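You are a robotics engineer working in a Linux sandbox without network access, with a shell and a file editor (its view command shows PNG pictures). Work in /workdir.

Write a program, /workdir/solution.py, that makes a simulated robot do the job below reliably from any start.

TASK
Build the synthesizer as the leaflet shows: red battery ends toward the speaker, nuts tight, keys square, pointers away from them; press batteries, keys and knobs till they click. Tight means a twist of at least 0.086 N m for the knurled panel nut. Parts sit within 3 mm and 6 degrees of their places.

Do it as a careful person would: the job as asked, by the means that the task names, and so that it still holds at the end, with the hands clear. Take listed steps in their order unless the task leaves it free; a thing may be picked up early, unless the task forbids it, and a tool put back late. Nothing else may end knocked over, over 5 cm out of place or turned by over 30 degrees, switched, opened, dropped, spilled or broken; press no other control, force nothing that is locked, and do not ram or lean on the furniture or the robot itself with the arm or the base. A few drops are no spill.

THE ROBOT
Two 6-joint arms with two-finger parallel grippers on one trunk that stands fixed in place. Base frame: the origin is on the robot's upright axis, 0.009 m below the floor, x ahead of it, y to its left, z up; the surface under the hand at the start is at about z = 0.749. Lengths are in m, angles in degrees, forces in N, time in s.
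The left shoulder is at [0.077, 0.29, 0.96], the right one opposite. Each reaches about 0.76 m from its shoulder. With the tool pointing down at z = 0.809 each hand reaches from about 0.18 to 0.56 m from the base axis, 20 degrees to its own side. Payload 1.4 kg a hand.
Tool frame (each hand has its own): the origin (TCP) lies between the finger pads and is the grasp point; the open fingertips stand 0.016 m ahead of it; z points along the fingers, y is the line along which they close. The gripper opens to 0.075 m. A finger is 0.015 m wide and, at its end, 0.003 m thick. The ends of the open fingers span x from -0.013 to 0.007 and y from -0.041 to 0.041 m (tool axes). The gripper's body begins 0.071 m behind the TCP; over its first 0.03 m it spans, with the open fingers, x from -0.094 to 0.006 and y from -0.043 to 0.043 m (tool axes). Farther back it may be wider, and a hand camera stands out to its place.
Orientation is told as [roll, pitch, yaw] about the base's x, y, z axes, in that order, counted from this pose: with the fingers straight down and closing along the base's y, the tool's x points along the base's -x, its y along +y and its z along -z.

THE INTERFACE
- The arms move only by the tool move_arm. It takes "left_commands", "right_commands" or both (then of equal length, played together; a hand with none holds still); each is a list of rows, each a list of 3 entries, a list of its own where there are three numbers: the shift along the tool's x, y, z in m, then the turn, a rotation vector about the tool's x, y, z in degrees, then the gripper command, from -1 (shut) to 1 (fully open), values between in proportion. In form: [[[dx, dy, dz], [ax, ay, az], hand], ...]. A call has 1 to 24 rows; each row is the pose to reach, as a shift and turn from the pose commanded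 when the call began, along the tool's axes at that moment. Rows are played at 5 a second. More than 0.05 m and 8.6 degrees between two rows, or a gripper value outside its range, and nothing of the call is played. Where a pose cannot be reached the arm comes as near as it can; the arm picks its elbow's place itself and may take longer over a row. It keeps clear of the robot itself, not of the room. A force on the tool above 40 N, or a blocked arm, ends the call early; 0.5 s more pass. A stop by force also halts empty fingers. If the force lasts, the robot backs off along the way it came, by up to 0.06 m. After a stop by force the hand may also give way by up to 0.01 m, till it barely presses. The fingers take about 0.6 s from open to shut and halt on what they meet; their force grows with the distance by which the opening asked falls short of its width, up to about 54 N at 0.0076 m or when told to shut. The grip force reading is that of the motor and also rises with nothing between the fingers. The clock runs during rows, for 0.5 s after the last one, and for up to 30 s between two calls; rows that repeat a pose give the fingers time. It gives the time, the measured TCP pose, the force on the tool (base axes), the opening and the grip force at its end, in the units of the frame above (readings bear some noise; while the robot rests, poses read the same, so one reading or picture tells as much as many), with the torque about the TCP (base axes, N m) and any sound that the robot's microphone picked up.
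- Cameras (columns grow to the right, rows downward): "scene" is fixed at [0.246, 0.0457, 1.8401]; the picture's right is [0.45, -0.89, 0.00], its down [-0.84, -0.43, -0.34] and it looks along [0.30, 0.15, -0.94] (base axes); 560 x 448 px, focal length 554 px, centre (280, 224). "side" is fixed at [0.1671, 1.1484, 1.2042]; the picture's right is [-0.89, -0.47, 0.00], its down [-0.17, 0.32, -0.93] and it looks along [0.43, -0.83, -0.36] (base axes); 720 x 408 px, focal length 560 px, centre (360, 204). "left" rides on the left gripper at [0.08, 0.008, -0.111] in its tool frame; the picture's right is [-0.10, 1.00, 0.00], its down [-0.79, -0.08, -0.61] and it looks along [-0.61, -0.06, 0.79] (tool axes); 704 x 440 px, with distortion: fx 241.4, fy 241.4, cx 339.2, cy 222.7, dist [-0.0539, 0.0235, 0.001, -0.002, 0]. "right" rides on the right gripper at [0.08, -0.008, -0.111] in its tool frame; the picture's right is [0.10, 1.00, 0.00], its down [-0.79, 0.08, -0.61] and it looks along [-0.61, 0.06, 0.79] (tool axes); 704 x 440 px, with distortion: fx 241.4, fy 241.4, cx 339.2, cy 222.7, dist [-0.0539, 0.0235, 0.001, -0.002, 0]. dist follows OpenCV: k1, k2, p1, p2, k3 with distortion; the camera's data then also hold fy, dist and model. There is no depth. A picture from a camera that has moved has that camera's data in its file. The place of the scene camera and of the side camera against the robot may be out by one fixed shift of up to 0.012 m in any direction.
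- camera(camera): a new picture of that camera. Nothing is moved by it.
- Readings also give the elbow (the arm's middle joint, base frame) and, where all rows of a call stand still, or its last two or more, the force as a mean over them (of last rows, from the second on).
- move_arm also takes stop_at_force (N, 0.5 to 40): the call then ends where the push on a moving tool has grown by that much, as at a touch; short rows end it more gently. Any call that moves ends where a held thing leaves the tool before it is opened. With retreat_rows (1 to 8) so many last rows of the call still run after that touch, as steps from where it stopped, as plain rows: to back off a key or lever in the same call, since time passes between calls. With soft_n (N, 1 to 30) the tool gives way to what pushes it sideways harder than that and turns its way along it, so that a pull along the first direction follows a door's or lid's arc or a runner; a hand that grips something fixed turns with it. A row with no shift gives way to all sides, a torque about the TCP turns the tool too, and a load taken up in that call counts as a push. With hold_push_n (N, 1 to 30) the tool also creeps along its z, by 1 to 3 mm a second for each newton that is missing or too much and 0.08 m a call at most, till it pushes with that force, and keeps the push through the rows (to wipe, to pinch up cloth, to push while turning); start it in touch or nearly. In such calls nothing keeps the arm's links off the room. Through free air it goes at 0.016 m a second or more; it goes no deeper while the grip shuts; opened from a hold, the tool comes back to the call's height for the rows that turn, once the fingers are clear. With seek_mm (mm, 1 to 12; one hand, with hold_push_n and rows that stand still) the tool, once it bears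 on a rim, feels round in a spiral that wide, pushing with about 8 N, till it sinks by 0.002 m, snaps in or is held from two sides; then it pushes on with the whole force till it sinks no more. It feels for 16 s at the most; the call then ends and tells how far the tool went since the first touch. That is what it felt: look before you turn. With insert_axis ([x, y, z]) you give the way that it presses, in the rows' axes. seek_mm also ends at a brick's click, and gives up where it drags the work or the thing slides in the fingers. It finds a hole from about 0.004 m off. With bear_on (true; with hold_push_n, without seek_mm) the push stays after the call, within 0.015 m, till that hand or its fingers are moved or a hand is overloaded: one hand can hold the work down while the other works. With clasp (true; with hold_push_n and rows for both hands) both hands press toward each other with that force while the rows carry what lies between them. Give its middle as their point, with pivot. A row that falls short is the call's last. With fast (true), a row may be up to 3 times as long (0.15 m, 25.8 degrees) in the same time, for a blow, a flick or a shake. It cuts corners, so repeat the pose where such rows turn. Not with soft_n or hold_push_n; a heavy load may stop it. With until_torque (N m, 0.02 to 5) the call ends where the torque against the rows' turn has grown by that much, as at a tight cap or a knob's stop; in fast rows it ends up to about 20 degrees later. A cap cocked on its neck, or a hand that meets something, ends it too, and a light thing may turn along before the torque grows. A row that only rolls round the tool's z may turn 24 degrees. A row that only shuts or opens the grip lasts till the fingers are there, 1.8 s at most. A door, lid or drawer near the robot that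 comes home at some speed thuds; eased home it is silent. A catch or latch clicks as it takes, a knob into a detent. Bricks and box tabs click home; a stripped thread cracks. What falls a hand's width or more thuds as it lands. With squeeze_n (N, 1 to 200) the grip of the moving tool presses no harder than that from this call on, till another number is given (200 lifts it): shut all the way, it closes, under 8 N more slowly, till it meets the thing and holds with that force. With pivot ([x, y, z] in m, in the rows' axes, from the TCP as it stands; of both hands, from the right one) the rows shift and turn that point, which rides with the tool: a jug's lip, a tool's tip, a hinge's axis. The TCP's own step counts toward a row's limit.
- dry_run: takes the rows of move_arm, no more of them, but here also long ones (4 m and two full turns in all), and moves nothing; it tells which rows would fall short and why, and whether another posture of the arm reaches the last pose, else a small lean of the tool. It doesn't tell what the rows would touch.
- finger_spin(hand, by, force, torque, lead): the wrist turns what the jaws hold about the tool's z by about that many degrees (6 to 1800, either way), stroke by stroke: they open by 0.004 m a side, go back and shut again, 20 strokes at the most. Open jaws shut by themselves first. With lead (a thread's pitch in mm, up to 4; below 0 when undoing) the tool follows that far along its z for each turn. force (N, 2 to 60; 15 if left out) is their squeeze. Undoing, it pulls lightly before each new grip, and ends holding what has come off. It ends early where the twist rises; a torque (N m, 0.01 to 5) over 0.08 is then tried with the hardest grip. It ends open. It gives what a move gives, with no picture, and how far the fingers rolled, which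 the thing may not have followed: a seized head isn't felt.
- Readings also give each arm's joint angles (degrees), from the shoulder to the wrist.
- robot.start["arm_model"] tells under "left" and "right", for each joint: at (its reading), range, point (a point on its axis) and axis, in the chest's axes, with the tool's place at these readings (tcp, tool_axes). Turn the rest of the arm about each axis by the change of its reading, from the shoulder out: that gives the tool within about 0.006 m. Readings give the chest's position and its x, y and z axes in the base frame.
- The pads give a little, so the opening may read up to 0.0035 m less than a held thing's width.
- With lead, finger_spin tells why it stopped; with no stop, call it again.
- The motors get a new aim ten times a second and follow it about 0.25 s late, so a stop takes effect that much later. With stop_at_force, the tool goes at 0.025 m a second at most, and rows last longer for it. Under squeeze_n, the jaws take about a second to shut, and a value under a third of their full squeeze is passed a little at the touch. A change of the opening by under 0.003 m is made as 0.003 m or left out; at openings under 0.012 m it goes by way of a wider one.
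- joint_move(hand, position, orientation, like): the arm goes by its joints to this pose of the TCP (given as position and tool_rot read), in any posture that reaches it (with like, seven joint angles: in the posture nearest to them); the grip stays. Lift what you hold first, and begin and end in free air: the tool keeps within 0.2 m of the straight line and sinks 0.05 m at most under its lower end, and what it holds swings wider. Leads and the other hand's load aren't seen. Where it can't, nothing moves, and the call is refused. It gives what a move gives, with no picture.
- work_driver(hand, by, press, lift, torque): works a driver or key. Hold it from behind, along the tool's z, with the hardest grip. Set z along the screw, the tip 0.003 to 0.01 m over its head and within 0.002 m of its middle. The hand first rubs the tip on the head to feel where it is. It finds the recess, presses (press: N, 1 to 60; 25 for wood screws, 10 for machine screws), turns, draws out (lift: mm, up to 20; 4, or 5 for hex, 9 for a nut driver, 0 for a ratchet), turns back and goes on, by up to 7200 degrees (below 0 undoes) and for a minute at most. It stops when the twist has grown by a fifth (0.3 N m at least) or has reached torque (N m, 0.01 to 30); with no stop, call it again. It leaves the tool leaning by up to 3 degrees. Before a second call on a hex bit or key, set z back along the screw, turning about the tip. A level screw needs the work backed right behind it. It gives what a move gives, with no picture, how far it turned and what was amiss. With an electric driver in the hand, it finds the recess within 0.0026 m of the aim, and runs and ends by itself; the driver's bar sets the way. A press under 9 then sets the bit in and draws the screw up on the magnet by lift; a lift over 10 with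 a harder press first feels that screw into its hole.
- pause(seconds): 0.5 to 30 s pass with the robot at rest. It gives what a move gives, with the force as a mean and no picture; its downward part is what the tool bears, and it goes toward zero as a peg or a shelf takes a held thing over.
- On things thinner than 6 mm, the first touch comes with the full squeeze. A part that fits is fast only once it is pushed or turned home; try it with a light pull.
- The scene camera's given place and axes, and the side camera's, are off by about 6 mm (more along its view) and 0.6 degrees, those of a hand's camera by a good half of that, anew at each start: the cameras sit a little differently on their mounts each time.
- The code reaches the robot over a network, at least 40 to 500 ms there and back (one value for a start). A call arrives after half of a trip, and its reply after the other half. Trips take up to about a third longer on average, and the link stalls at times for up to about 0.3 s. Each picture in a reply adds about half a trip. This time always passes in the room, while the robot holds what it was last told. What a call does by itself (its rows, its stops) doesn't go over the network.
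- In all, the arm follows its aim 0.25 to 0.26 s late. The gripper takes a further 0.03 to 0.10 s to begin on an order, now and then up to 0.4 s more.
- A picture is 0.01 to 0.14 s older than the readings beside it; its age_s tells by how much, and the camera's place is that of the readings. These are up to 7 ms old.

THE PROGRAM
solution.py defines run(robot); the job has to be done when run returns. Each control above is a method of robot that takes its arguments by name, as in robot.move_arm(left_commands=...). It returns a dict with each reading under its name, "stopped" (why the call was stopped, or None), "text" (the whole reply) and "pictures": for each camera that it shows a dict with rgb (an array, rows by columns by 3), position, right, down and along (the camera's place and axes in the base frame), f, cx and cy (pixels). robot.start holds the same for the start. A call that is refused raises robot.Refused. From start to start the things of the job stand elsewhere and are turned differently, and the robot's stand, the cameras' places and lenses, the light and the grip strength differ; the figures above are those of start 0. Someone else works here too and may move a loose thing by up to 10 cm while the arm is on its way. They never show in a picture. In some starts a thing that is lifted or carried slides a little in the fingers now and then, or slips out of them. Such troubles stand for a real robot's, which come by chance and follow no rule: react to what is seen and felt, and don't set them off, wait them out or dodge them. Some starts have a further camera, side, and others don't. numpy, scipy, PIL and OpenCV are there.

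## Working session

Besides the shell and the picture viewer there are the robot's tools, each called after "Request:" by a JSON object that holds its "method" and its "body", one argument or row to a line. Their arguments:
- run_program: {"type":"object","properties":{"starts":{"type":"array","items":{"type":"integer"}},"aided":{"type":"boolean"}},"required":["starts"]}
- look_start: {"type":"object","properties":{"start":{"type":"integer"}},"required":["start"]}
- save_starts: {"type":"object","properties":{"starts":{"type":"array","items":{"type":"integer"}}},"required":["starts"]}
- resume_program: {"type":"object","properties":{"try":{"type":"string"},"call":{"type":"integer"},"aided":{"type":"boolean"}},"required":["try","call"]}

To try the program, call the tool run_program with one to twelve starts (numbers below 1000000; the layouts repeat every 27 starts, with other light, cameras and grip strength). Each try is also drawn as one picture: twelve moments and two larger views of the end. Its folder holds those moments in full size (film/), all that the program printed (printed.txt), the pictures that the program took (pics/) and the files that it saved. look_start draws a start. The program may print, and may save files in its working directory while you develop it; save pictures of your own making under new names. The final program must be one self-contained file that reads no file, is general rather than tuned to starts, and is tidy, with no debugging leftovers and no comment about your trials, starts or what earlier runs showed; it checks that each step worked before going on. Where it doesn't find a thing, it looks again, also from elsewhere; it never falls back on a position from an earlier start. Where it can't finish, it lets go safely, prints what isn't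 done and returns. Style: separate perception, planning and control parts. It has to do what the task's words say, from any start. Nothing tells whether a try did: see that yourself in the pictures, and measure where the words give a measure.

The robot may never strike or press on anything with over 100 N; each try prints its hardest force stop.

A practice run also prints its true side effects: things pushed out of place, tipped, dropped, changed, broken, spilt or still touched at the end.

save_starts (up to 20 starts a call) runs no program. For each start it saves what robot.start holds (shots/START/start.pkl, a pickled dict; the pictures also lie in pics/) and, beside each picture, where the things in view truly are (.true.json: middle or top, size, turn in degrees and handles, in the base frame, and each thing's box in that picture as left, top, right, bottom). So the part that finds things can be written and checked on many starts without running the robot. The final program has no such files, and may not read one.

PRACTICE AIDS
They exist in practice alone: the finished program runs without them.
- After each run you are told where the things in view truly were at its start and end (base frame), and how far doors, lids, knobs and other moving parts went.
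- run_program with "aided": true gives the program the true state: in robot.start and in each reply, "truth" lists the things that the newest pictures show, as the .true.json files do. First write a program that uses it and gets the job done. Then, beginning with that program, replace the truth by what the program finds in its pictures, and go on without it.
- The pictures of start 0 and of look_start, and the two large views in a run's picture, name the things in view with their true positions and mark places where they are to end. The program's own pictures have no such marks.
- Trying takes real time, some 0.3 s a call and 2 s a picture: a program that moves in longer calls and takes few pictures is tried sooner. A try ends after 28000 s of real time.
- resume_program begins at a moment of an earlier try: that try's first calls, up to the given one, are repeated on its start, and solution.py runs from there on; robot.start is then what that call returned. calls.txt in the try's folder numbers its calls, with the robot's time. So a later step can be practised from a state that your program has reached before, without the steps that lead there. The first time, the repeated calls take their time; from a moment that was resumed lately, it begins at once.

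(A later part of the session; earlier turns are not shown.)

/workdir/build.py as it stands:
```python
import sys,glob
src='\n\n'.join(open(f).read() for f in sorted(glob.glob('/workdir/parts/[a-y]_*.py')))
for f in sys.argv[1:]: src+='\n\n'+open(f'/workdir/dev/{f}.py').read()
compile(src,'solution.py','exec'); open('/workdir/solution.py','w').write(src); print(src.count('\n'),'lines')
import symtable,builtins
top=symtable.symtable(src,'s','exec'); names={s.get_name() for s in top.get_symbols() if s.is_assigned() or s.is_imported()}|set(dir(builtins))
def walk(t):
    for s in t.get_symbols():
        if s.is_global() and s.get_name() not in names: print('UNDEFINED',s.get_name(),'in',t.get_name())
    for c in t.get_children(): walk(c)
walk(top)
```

View /tmp/a.png

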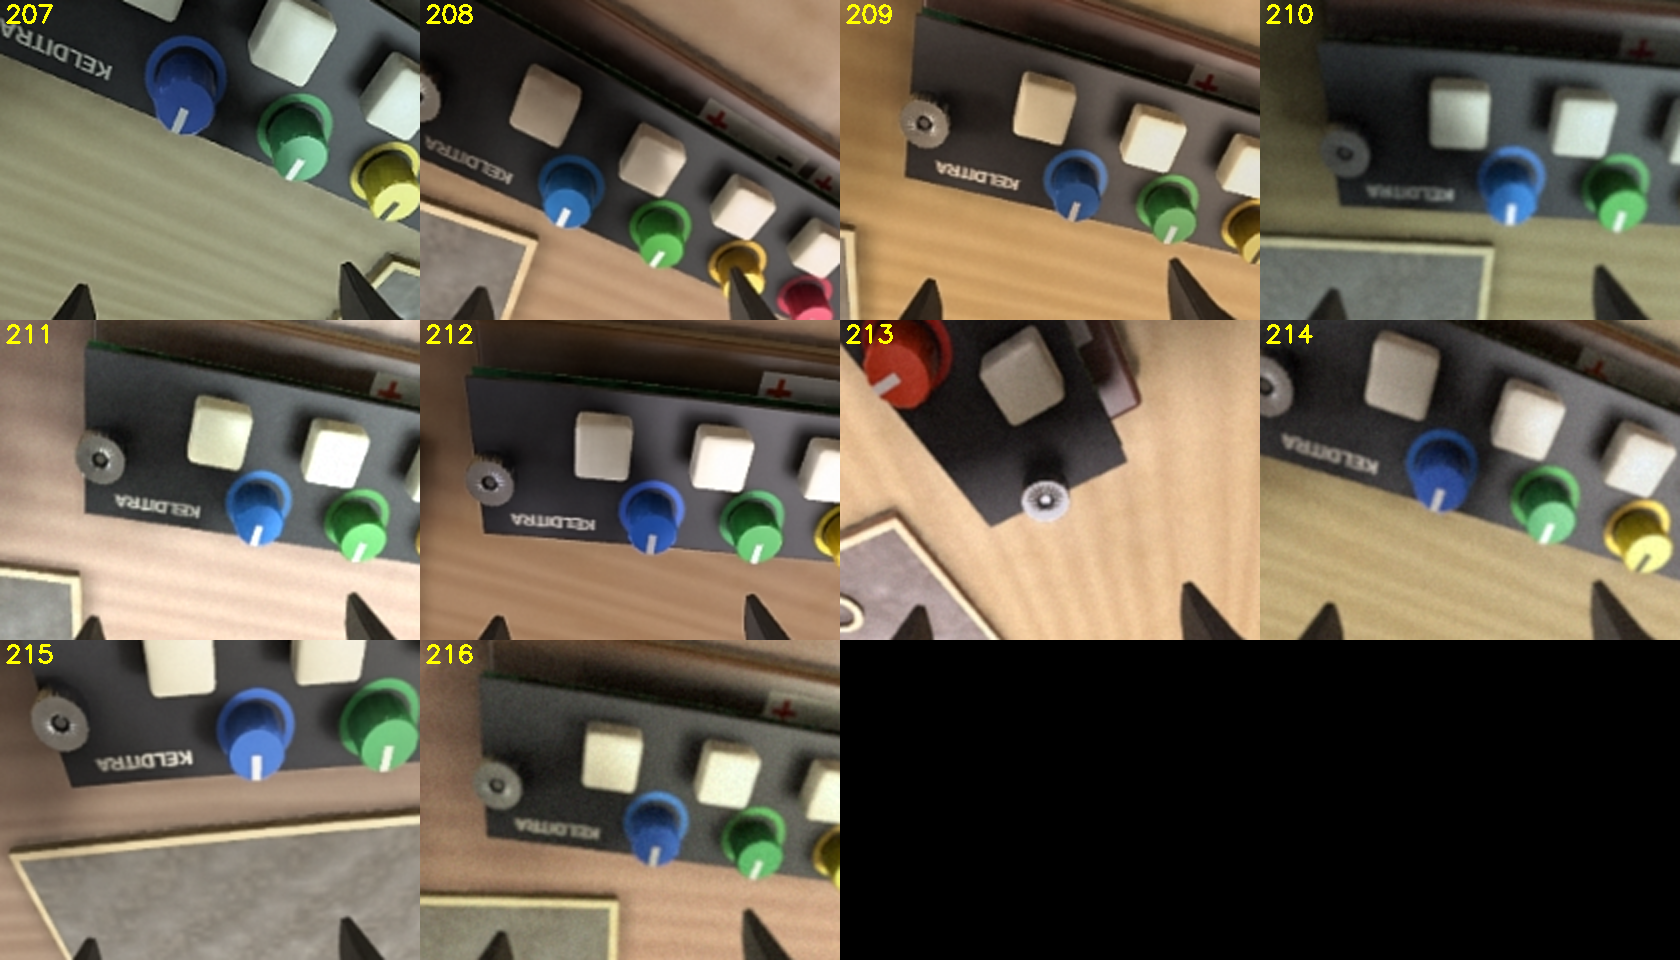

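```bash
cd /workdir && python build.py && cat parts/h_job.py
```

```text
2367 lines
# =============================================================================
# The job 1: looking around
# =============================================================================

NUDGED = doubt((5, 5, 0), (0, 0, 3))
SHOVED = doubt((25, 12, 0), (0, 0, 5))
SLID = doubt(6, 14)


class Lookout:
    """Takes the cameras to where something is to be seen. One arm works at a time; the other waits aside."""
    # Bearing and distance from the shoulder, height over the table, outward tilt.
    PARKED = {"left": (50, 250, 185, 0), "right": (-50, 250, 185, 0)}
    ROUNDS = {
        "left": [(50, 260, 140, 0), (40, 460, 150, 10), (18, 470, 215, 15), (15, 340, 140, 0), (0, 250, 140, 0),
                 (-15, 460, 150, 10), (-25, 330, 225, 0), (-42, 460, 140, 10), (-50, 260, 140, 0)],
        "right": [(-10, 260, 140, 0), (-5, 460, 150, 10), (20, 470, 215, 15), (42, 460, 140, 10), (22, 360, 140, 0),
                  (45, 260, 140, 0), (15, 230, 140, 0)]}
    AGREED = 3.8

    def __init__(self, robot, scene, planner):
        self.robot, self.scene, self.planner = robot, scene, planner
        self.finder = Finder(scene)
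        self.arms = {}
        self.arms.update({side: Arm(robot, scene, side, self.arms) for side in SHOULDERS})
        self.active = self.next_to_look = None
        self.random = np.random.default_rng(0)
        self.rounds_made = 0

    def posture(self, side, bearing, distance, height, tilt):
        place = shift(*SHOULDERS[side][:2], self.scene.table.pose[Z, 3] + height) @ turn(Z, bearing) @ shift(distance)
        return solve_joints(side, place @ turn(Y, -tilt) @ FINGERS_DOWN)

    def spread_arms(self):
        for side in ("right", "left"):
            self.arms[side].jump(self.posture(side, *self.PARKED[side]))

    def use(self, side):
        """Parks the arm that worked last, unless it is this one."""
        if self.active not in (side, None):
            self.arms[self.active].travel(self.posture(self.active, *self.PARKED[self.active]))
        self.active = side
        return self.arms.get(side)

    def shoot(self, arm):
        shot = self.scene.shot(arm.side, self.robot.camera(camera=arm.side)["pictures"][arm.side])
        self.scene.recall(shot)
        if arm.opening:
            self.scene.track_fingers(shot)
        self.scene.mask_gripper(shot)
        return shot

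    def shoot_from(self, side, joints):
        arm = self.use(side)
        arm.opening = 75
        arm.travel(joints)
        return self.shoot(arm)

    def circle(self, target, slant, swings=(-52, 0, 52)):
        """Shots of a point from several sides."""
        nearer = min(SHOULDERS, key=lambda side: norm(target - SHOULDERS[side]) - 60 * (side == self.active))
        side, self.next_to_look = self.next_to_look or nearer, None
        tools = [self.planner.vantage(side, target, swing + self.random.uniform(-8, 8), slant) for swing in swings]
        return [self.shoot_from(side, self.arms[side].joints_for(tool)) for cost, tool in tools if np.isfinite(cost)]

    def follow(self, body, shots, leeway=None):
        """Tracks a body through shots, nearest first; gives how many of them show it."""
        scene, count = self.scene, 0
        for shot in sorted(shots, key=lambda shot: norm(shot.picture.reported[:3, 3] - body.pose[:3, 3])):
            scene.recall(shot)
            count += scene.track(shot, body, 0.47, 0.25, None if count else leeway) is not None
        return count

    def agreement(self, body, shots):
        """How well the shots, all told, show a body where it is thought to be."""
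        total = 0
        for shot in shots:
            self.scene.recall(shot)
            total += self.scene.measure(shot, body).score
        return total

    @contextlib.contextmanager
    def calibrating(self, body, shots):
        """Guards an arm's first fits to a body, which may go astray while its errors are unknown.

        Afterwards this starts over with each shot in the lead, and keeps the estimates that suit all shots best.
        """
        belief = self.scene.belief
        before = belief.snapshot()
        yield
        if self.rounds_made or body.parent is None:
            return
        place, outcomes = body.local, [(self.agreement(body, shots), belief.snapshot())]
        for lead in shots:
            belief.restore(before)
            if body.parent is None:
                body.put(self.scene.table, place, doubt((35, 15, 0), (0, 0, 3)))
            if self.follow(body, [lead]) and self.follow(body, [shot for shot in shots if shot is not lead]):
                outcomes.append((self.agreement(body, shots), belief.snapshot()))
        belief.restore(max(outcomes, key=lambda outcome: outcome[0])[1])

    def find_tray(self, tray, shots):
        """As long as an arm's first shots of its tray don't agree, this starts over from other guesses at the wrist's errors."""
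        belief, arm = self.scene.belief, self.scene.arms[shots[0].side]
        before, outcomes = belief.snapshot(), []
        for guess in [(0, 0, 0), *itertools.product((-4, 4), (-3, 3), (-4, 4))]:
            belief.restore(before)
            arm.errors[0, 3:] += guess
            with self.calibrating(tray, shots):
                found = self.find_long(tray, shots)
            outcomes.append((found and self.agreement(tray, shots), belief.snapshot()))
            if self.rounds_made or outcomes[-1][0] > self.AGREED:
                break
        belief.restore(max(outcomes, key=lambda outcome: outcome[0])[1])

    def views(self, shots):
        """The shots, each with its camera's pose as the long things in it tell."""
        scene, views = self.scene, []
        for shot in shots:
            scene.recall(shot)
            for body in scene.known():
                if body.kind in LONG_KINDS:
                    scene.track(shot, body, 0.42, 0.2, 4 * NUDGED if body.kind == "tray" else None)
            views.append(scene.recall(shot))
        return views

    def see_stack(self, shot, leeway=NUDGED):
        """Tracks the plinth with the layers on it; tells whether any of them shows."""
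        self.scene.plinth.loosen(0.02 * NUDGED)
        seen = False
        for body in self.scene.layers():
            seen |= self.scene.track(shot, body, FAINTLY_SEEN, 0.05, None if seen else leeway) is not None
        return seen

    def in_step(self, body, top, shots):
        """The board and the panel also fit fairly well a hole or two along; shifts a body to where its top fits best."""
        was = body.local

        def merit(holes):
            body.local = was @ shift(holes * HOLE_PITCH)
            return self.agreement(top, shots) - 0.15 * abs(holes)

        holes = max(range(-2, 3), key=merit)
        body.local = was @ shift(holes * HOLE_PITCH)
        if holes:
            body.loosen(NUDGED)
        return not holes or self.follow(top, shots) > 0

    def find_long(self, body, shots):
        """Looks for a long thing where it was, else all over the shots. A covered plinth is found by its top layer."""
        scene = self.scene
        top = scene.layers()[0] if body is scene.plinth else body
        if body.parent:
            body.loosen(NUDGED)
            if self.follow(top, shots, None if body.kind == "tray" else SLID if top is body else SHOVED):
                return top.kind not in RESTS or self.in_step(body, top, shots)
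        if top is body:
            rises = (0, 30) if body.kind in RESTS else (0,)
            return any(self.finder.long_thing(body, shots, rise) and self.follow(body, shots) for rise in rises)
        seat = top.local
        found = self.finder.long_thing(top, shots, seat[Z, 3] - RESTS[top.kind][0])
        if found:
            body.put(scene.table, flat_under(top.local @ inv(seat)), NUDGED)
        top.put(body, seat, doubt(0.5, 0.3))
        return found and self.follow(top, shots) > 0

    def survey(self):
        """Looks over the whole table with both hands, each time from other places, and finds all loose things."""
        scene, shots = self.scene, []
        loose = [part for part in scene.parts if part.kind not in LONG_KINDS and part.parent is not scene.plinth]
        for part in loose:
            part.parent = None
        for (side, stops), tray, others in zip(self.ROUNDS.items(), scene.trays, ([scene.plinth, scene.board], [scene.panel])):
            change = self.random.uniform([-8, -20, 0, 0], [8, 0, 25, 5]) * min(self.rounds_made, 1)
            own = [self.shoot_from(side, self.posture(side, *stop + change)) for stop in stops]
            self.find_tray(tray, own)
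            if scene.plinth.parent:
                with self.calibrating(scene.plinth, own):
                    self.follow(scene.layers()[0], own, NUDGED)
            if tray.parent:
                own += sum((self.circle(point, 17, [0]) for point in carry(tray.pose, [[70, -70, 15], [70, 70, 15]])), [])
            for body in others:
                if body.parent is not scene.plinth:
                    self.find_long(body, own)
            shots += own
        self.rounds_made += 1
        for body in [scene.plinth, scene.board, scene.panel, *scene.trays]:
            if body.parent is None:
                self.find_long(body, shots)
        views = self.views(shots)
        for name in LOOKS:
            alike = [part for part in loose if part.name == name]
            if alike:
                self.finder.small_parts(alike, views)
        scene.catch_up()

    def look_end_on(self, part, views):
        """A low look along a part that lies on its side, to tell its top from its bore."""
        middle = part.pose[:3, 3]
        self.scene.catch_up()
        swing = wrapped(heading(part.pose[:3, Z]) - heading(middle - SHOULDERS[self.active]), 180)
        views = nearest_views(views + self.views(self.circle(middle, 58, [swing])), middle, 4)
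        part.local = inv(self.scene.table.pose) @ self.finder.oriented(part, views, part.pose)

    def look_closely(self, part, seat):
        """Looks at a part where it was last seen, and again if it lies aside from there; tells whether it was found."""
        scene = self.scene
        for leeway in (50 if part.kind in LONG_KINDS else 25, 50, np.inf):
            last = part.pose
            shots = self.circle(last[:3, 3], 17 if part.kind in LONG_KINDS else 36)
            if part.kind in LONG_KINDS:
                found = self.find_long(part, shots)
                views = [scene.recall(shot) for shot in shots]
            else:
                scene.plinth.loosen(0.2 * NUDGED)
                views, home = self.views(shots), scene.plinth.pose @ seat
                found = self.finder.small_parts([part], views, [home] * int(apart(home, last, 0) < 60))
                if found and part.kind in ("knob", "key") and abs(part.pose[Z, Z]) < 0.6:
                    self.look_end_on(part, views)
            scene.catch_up()
            if not found:
                self.finder.mistaken.append(last[:3, 3])
                part.parent = None
                return False
            if apart(part.pose, last, 0) < leeway:
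                self.finder.neighbours(part, views)
                return True

    def inspect(self, part, seat=None):
        """Finds just how a part lies: where it was last seen, or else at the likeliest places all over the table."""
        scene = self.scene
        if part.parent and self.look_closely(part, seat):
            return
        for _ in range(4):
            self.survey()
            others, visited = self.finder.possible.get(part.name, []), [part.pose]
            if part.parent and self.look_closely(part, seat):
                return
            for place in others:
                if len(visited) < 5 and apart(np.array(visited), place, 0).min() > 25 and not scene.occupied(place[:3, 3], 13):
                    visited.append(place)
                    if self.look_closely(part.put(scene.table, inv(scene.table.pose) @ place, NUDGED), seat):
                        return
        raise Lost(f"the {part.name} isn't to be found")


# =============================================================================
# The job 2: handling the parts
# =============================================================================

class Hands:
    """Takes, fits, lays down, presses and tightens, and checks each of these."""
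    SQUEEZE = {"battery": 40, "speaker": 30}

    def __init__(self, scene, planner, lookout):
        self.scene, self.planner, self.lookout = scene, planner, lookout
        self.taken_from = self.as_taken = None
        self.missed = []

    def approach(self, part, move):
        """Brings the hand down to a part, looking on the way that it still lies there.

        A part that was missed here before and then found here again only hides in the hand's shadow.
        """
        arm, grip, where = self.lookout.use(move.side), move.grasp.grips, part.pose[:3, 3]
        arm.opening = move.grasp.opening
        arm.hover(part.pose @ grip)
        part.loosen(doubt((1, 1, 0), (0, 0, 1), part.pose))
        seen = self.scene.track(self.lookout.shoot(arm), part, 0.36, leeway=doubt((4, 4, 0), (0, 0, 3), part.pose))
        if not seen and all(norm(where - earlier) > 8 for earlier in self.missed):
            self.missed.append(where)
            raise Setback(f"the {part.name} isn't where it was")
        arm.settle(arm.way_up(arm.joints_for(part.pose @ grip), 16) @ part.pose @ grip, 1.2)
        self.scene.track(self.lookout.shoot(arm), part, 0.36)
        return arm

    def pick(self, part, move):
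        arm, grasp = self.approach(part, move), move.grasp
        if (abs(arm.reach(part.pose @ grasp.grips)) > [3.5, 3.5, 6.5 if part.kind in ON_STEMS else 3.5]).any():
            raise Setback(f"the fingers don't get around the {part.name}")
        if abs(arm.grip(self.SQUEEZE.get(part.kind, 200)) + 1 - grasp.width) > max(3.2, grasp.opening - grasp.width - 16):
            raise Setback(f"the {part.name} isn't well between the fingers")
        # The pads centre and square the part; along them it stays as it lay.
        held = moved(np.eye(4), twist_between(arm.model.pose, part.pose @ grasp.grips) * [1, 0, 1, 0, 1, 0]) @ inv(grasp.grips)
        from_tips = adjoint(inv(held) @ shift(z=FINGERTIP - 2))
        spin = 7 if part.kind == "knob" or grasp.width < 10 else 1.5
        self.taken_from = Move(0, move.side, grasp._replace(eased=grasp.grips), part.pose, False)
        self.as_taken = held, from_tips @ doubt((0.9, 0.3, 0.6), (1.2, 1.5, spin)) @ from_tips.T
        arm.load, arm.snapped = part.put(arm.model, *self.as_taken), False
        arm.lift(30)
        self.check_grip(arm)

    def holds(self, arm):
        return arm.model.opening > 0.7 * self.taken_from.grasp.width - 2

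    def check_grip(self, arm):
        if not self.holds(arm):
            raise Setback(f"the {arm.load.name} has slipped out")

    def see_load(self, arm, shot):
        """Finds how the load sits in the fingers: as it was taken, or slid down from there; tells whether it shows."""
< truncated lines 303-325 >
...er(tool)
        self.see_load(arm, self.lookout.shoot(arm))
        lowest, floor = (carry(place, part.shape.points)[:, Z].min() for place in (tool @ part.local, move.goal))
        tool = shift(z=min(floor - lowest, 8) - 0.5) @ tool
        with contextlib.suppress(Setback):
            arm.ease(tool, 5)
        if (arm.model.pose - tool)[Z, 3] > 7 and move is not self.taken_from:
            self.planner.obstructed.append(carry(move.goal, 0.7 * part.shape.points))
            raise Setback(f"something lies under the {part.name}")
        self.let_go(arm, self.scene.table, move.grasp.opening)

    def drag(self, part, move):
        """Drags a flat part along with the fingertips."""
        arm, grip = self.approach(part, move), move.grasp.grips
        arm.ease(shift(z=-5) @ part.pose @ grip, 3)
        arm.pull(part.pose @ grip, move.goal @ grip)
        part.put(self.scene.table, inv(self.scene.table.pose) @ move.goal, NUDGED)
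        arm.lift(HOVER)

    def fit(self, part, move):
        """Lowers the held part onto its seat, and lets go once it has sunk in."""
        arm, plinth, lookout = self.lookout.arms[move.side], self.scene.plinth, self.lookout
        seat, clear = inv(plinth.pose) @ move.goal, CLEAR_OF_SEAT[part.kind]

        def tool(ahead, above):
            place = plinth.pose @ shift(z=above) @ seat @ inv(part.local)
            return shift(*ahead * unit(place[:2, X])) @ place

        def height():
            return (inv(plinth.pose) @ part.pose - seat)[Z, 3]

        arm.hover(self.planner.beside(move.side, tool(0, 0), clear + 25) if part.kind in RESTS else tool(0, 0), clear + 25)
        if not lookout.see_stack(lookout.shoot(arm), SHOVED):
            raise Displaced("the plinth isn't where it was")
        for offset in (0, -1.4, 1.4, -3, 3):
            self.check_grip(arm)
            for _ in range(3):
                aimed = tool(offset, clear)
                arm.settle(aimed)
                shot = lookout.shoot(arm)
                if not self.see_load(arm, shot) and part.kind in RESTS:
                    raise Setback(f"the {part.name} hangs askew")
                if not lookout.see_stack(shot) and part.kind not in RESTS:
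                    raise Displaced("the plinth isn't under the hand")
                if apart(aimed @ part.local, tool(offset, clear) @ part.local, max(part.shape.radius, 25)) < 1:
                    break
            arm.snapped = False
            arm.ease(tool(offset, -3), 2)
            rim = height()
            for radii in ((0.5, 3), (3, 4.5), (4.5, 6)) if SUNK_IN[part.kind] < rim else ():
                arm.rub(tool(offset, rim), *radii)
                if height() < rim - 2:
                    arm.ease(tool(offset, -3), 2)
                    break
            if part.kind in CLICKING and height() < SUNK_IN[part.kind] + 1:
                arm.press((10, 17, 24))
            if arm.snapped or height() < SUNK_IN[part.kind]:
                self.let_go(arm, plinth, move.grasp.opening - 4)
                return arm.snapped
            arm.lift(clear + 3)
        raise Setback(f"the {part.name} doesn't go onto its seat")

    def push_home(self, part):
        """Presses a part that sits on its seat with the shut fingertips; tells whether it snapped."""
        move = self.planner.fingertips_on(part)
        arm, top = self.lookout.use(move.side), inv(self.scene.plinth.pose) @ move.goal @ move.grasp.grips
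        arm.opening = 0
        arm.hover(move.goal @ move.grasp.grips, 25)
        if not self.lookout.see_stack(self.lookout.shoot(arm)):
            raise Displaced("the plinth isn't where it was")
        arm.settle(shift(z=7) @ self.scene.plinth.pose @ top, 1)
        arm.snapped = False
        arm.ease(shift(z=-4) @ self.scene.plinth.pose @ top, 2)
        arm.press((12, 20, 27, 33, 37))
        arm.lift(HOVER)
        return arm.snapped

    def tighten(self, nut, seat):
        """Turns a nut down stroke by stroke till it resists, then gives it a firm last twist."""
        plinth, lookout = self.scene.plinth, self.lookout
        side = min(SHOULDERS, key=lambda side: norm(nut.pose[:3, 3] - SHOULDERS[side]))
        arm, rise = lookout.use(side), np.clip(nut.local[Z, 3] - seat[Z, 3], 0, NUT_TRAVEL)

        def tool(angle, height):
            place = shift(*carry(plinth.pose @ seat, [0, 0, rise + 11.5 + height])[0])
            return place @ turn(Z, heading(place[:3, 3] - SHOULDERS[side]) + angle) @ FINGERS_DOWN

        def sweep(start, end, step, height):
            angles = np.linspace(start, end, 2 + int(abs(end - start) / step))
            return np.array([arm.joints_for(tool(angle, height)) for angle in angles])

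        arm.opening = 30
        arm.hover(tool(STROKE, 0), 22)
        for _ in range(24):
            if not lookout.see_stack(lookout.shoot(arm)):
                raise Displaced("the plinth isn't where it was")
            arm.settle(tool(STROKE, 0), 1.2)
            if abs(arm.grip(30) - 15.5) > 2.5:
                raise Setback("the nut isn't between the fingers")
            resisted = arm.wind(sweep(STROKE, -STROKE, 7.9, -5))
            angle = wrapped(heading(arm.model.pose[:3, X]) - heading(tool(0, 0)[:3, X]))
            tight = resisted and angle > STROKE - 35 and arm.wrench(arm.joints_for(tool(angle, -10)), NUT_TWIST)
            arm.open_to(30)
            if tight:
                arm.lift(HOVER)
                return True
            rise = max(rise - NUT_PITCH * (STROKE - angle) / 360, 0)
            arm.play(list(sweep(angle, STROKE, 12, 0)), fast=True)
        raise Setback("the nut doesn't get tight")

    def recover(self):
        """After a setback: puts a held part back where it lay, and brings the hand clear."""
        arm = self.lookout.arms[self.lookout.active or "left"]
        for last_chance in (False, False, True):
            try:
                if arm.load and not last_chance:
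                    arm.play([arm.aim] * 4)
                if arm.load and arm.snapped:
                    self.let_go(arm, self.scene.plinth, self.taken_from.grasp.opening - 4)
                elif arm.load and (last_chance or not self.holds(arm)):
                    arm.load.put(self.scene.table, flat_under(arm.load.pose) @ shift(z=10 * (arm.load.kind != "plinth")), NUDGED)
                    arm.open_to(min(arm.model.opening + 10, 75))
                    arm.lift(20)
                elif arm.load:
                    self.lay(arm.load, self.planner.set_aside(arm.load, self.taken_from))
                else:
                    arm.open_to(max(arm.opening, min(arm.model.opening + 8, 75) * (arm.opening == 0)))
                    arm.lift(20)
                return
            except Setback:
                continue


# =============================================================================
# The job 3: the leaflet's steps
# =============================================================================

def sits(kind, miss, proud, turned=6):
    """Whether a part that is off its seat by this pose stands on it, at most that much too high and turned."""
    askew = abs(wrapped(heading(miss[:3, X]), {"speaker": 1, "nut": 1, "key": 90}.get(kind, 360)))
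    tilt = abs(np.degrees(miss[Z, X])) if kind == "battery" else lean(miss)
    aside, steepest = (3, 3) if kind in RESTS else (5.5, 14) if kind in ON_STEMS else (4, 8)
    return norm(miss[:2, 3]) < aside and -5 < miss[Z, 3] < proud and askew < turned and tilt < steepest


class Assembly:
    ATTEMPTS = 15

    def __init__(self, robot):
        self.scene = scene = Scene(robot.start)
        self.planner = Planner(scene)
        self.lookout = Lookout(robot, scene, self.planner)
        self.hands = Hands(scene, self.planner, self.lookout)
        self.to_do, self.clicked = list(scene.parts[1:]), []
        self.drags = 0

    def build(self):
        self.lookout.spread_arms()
        self.bring_plinth(25)
        done = []
        for seat in SEATS:
            alike = [part for part in self.to_do if part.name == self.to_do[0].name]
            leftmost = max(alike, key=lambda part: part.pose[Y, 3] if part.parent else -np.inf)
            self.install(leftmost, seat)
            done.append((leftmost, seat))
        for part, seat in self.amiss(done):
            if part in self.clicked:
                print(f"The {part.name} has clicked home, but doesn't show square on its seat.")
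            else:
                self.to_do.append(part)
                self.install(part, seat, part.kind == "nut")

    def amiss(self, done):
        """A last look over the work, and a closer one in doubt; gives the parts on the panel that don't show on their seats."""
        on_panel = [(part, seat) for part, seat in done if part.kind in ON_STEMS]
        doubtful = self.unseated(on_panel, carry(self.scene.plinth.pose, [[-60, 0, 60], [60, 0, 60]]), 25, (-40, 40))
        return [(part, seat) for part, seat in doubtful if self.unseated([(part, seat)], [part.pose[:3, 3]], 36, (-52, 0, 52))]

    def unseated(self, pairs, targets, slant, swings):
        """Looks at the targets; gives those of the pairs of part and seat that don't show together."""
        lookout, wrong = self.lookout, []
        views = lookout.views([shot for target in targets for shot in lookout.circle(target, slant, swings)])
        for part, seat in pairs:
            score, place, _ = lookout.finder.confirm(part, views, part.pose)
            proud = 5 if part in self.clicked else 3
            if score < Finder.LEAST or not sits(part.kind, inv(self.scene.plinth.pose @ seat) @ place, proud):
                wrong.append((part, seat))
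        self.scene.catch_up()
        return wrong

    def bring_plinth(self, near_enough):
        """Finds the plinth and, as long as its clips lie open to the hand, stands it where both hands can work on it."""
        plinth, shunned = self.scene.plinth, []
        for attempt in range(self.ATTEMPTS):
            try:
                self.lookout.inspect(plinth)
                if self.scene.speaker.parent is plinth:
                    return
                if lean(plinth.pose) > 3:
                    self.planner.obstructed.append(carry(plinth.pose, 0.7 * plinth.shape.points))
                places = self.planner.work_places()
                if lean(plinth.pose) < 3 and apart(places, plinth.pose, STUDS[1]).min() < near_enough + 10 * attempt:
                    return
                move = self.planner.next_move(plinth, places, shunned)
                shunned.append(plinth.pose @ move.grasp.grips)
                self.hands.pick(plinth, move)
                shunned.pop()
                self.hands.lay(plinth, move)
            except Setback:
                self.hands.recover()
        raise Lost("the plinth can't be brought within reach")

    def install(self, part, seat, fast=False):
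        """Brings a part onto its seat, by way of free places where need be, and makes it fast."""
        plinth, shunned, in_view, efforts = self.scene.plinth, [], False, 0

        def seated(proud=SUNK_IN[part.kind] + 1.5):
            # A click can't be undone, so a part should stand squarer than it must before it is pressed.
            return sits(part.kind, inv(plinth.pose @ seat) @ part.pose, proud, min(3 + attempt / 4, 6))

        for attempt in range(self.ATTEMPTS):
            move = None
            try:
                if not in_view:
                    self.lookout.inspect(part, seat)
                if seated():
                    if fast and efforts > 1 or seated(2.5) and (fast or efforts > 2 or part.kind not in (*CLICKING, "nut")):
                        break
                    part.put(plinth, inv(plinth.pose) @ part.pose, doubt(0.5, 0.5))
                    fast = self.hands.tighten(part, seat) if part.kind == "nut" else self.hands.push_home(part)
                    part.local[:3, 3], efforts = seat[:3, 3], efforts + 1
                else:
                    move, fast = self.plan(part, seat, shunned), False
                    tried = part.pose @ move.grasp.grips
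                    if move.grasp.width == 0:
                        self.hands.drag(part, move)
                    elif move.final:
                        self.hands.pick(part, move)
                        fast = self.hands.fit(part, move)
                    else:
                        self.hands.pick(part, move)
                        self.hands.lay(part, move)
                        shunned.clear()
                if fast and part.kind in CLICKING:
                    self.clicked.append(part)
                    break
                in_view = part.parent is plinth and (fast or move) and self.glance(part) and seated()
            except (Setback, LinAlgError) as setback:
                self.hands.recover()
                in_view = False
                if isinstance(setback, Displaced):
                    self.bring_plinth(60)
                elif move:
                    shunned.append(tried)
                    self.lookout.finder.mistaken.append(tried[:3, 3])
                    # The two hands may disagree on the part's place, so one that fails again looks for itself.
                    self.lookout.next_to_look = None if len(shunned) % 2 else move.side
        else:
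            raise Lost(f"the {part.name} can't be brought home")
        self.to_do.remove(part.put(plinth, seat, doubt(0.3, 0.15)))
        self.planner.obstructed.clear()

    def plan(self, part, seat, shunned):
        goals = combine(self.scene.plinth.pose, seat, SYMMETRIES.get(part.kind, np.eye(4)))
        move = self.planner.next_move(part, goals, shunned)
        if part is self.scene.panel and move.cost > 8 + 2 * self.drags:
            drag = self.planner.drag(part, goals, 9 if self.drags < 2 else 20)
            if drag.cost < move.cost - 1:
                move, self.drags = drag, self.drags + 1
        if not np.isfinite(move.cost):
            raise Setback(f"the {part.name} is out of reach")
        return move

    def glance(self, part):
        """One look, from where the hand is, at a part that it has just left on the plinth."""
        shot = self.lookout.shoot(self.lookout.arms[self.lookout.active])
        part.loosen(doubt(1, 1.5))
        if not self.lookout.see_stack(shot) or not self.scene.track(shot, part, 0.45, 0.25):
            return False
        views = [self.scene.recall(shot)]
        return part.kind != "battery" or apart(self.lookout.finder.oriented(part, views, part.pose), part.pose, 0) < 1


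def run(robot):
    assembly = Assembly(robot)
    try:
        assembly.build()
    except (Lost, Setback, ValueError) as reason:
        print(f"Stopped: {reason}. Not done:", ", ".join(part.name for part in assembly.to_do))
        assembly.hands.recover()
    try:
        assembly.lookout.use(None)
    except Setback as reason:
        print("The hand could not be parked:", reason)
```

```bash
cd /workdir && rm -rf runs/0*/pics && python build.py && grep -n -E "truth|open\(|pickle|imwrite|\.save\(" solution.py; md5sum solution.py
```

```text
2367 lines
c7e80c9be38edfd381b35b497b408918  solution.py
```

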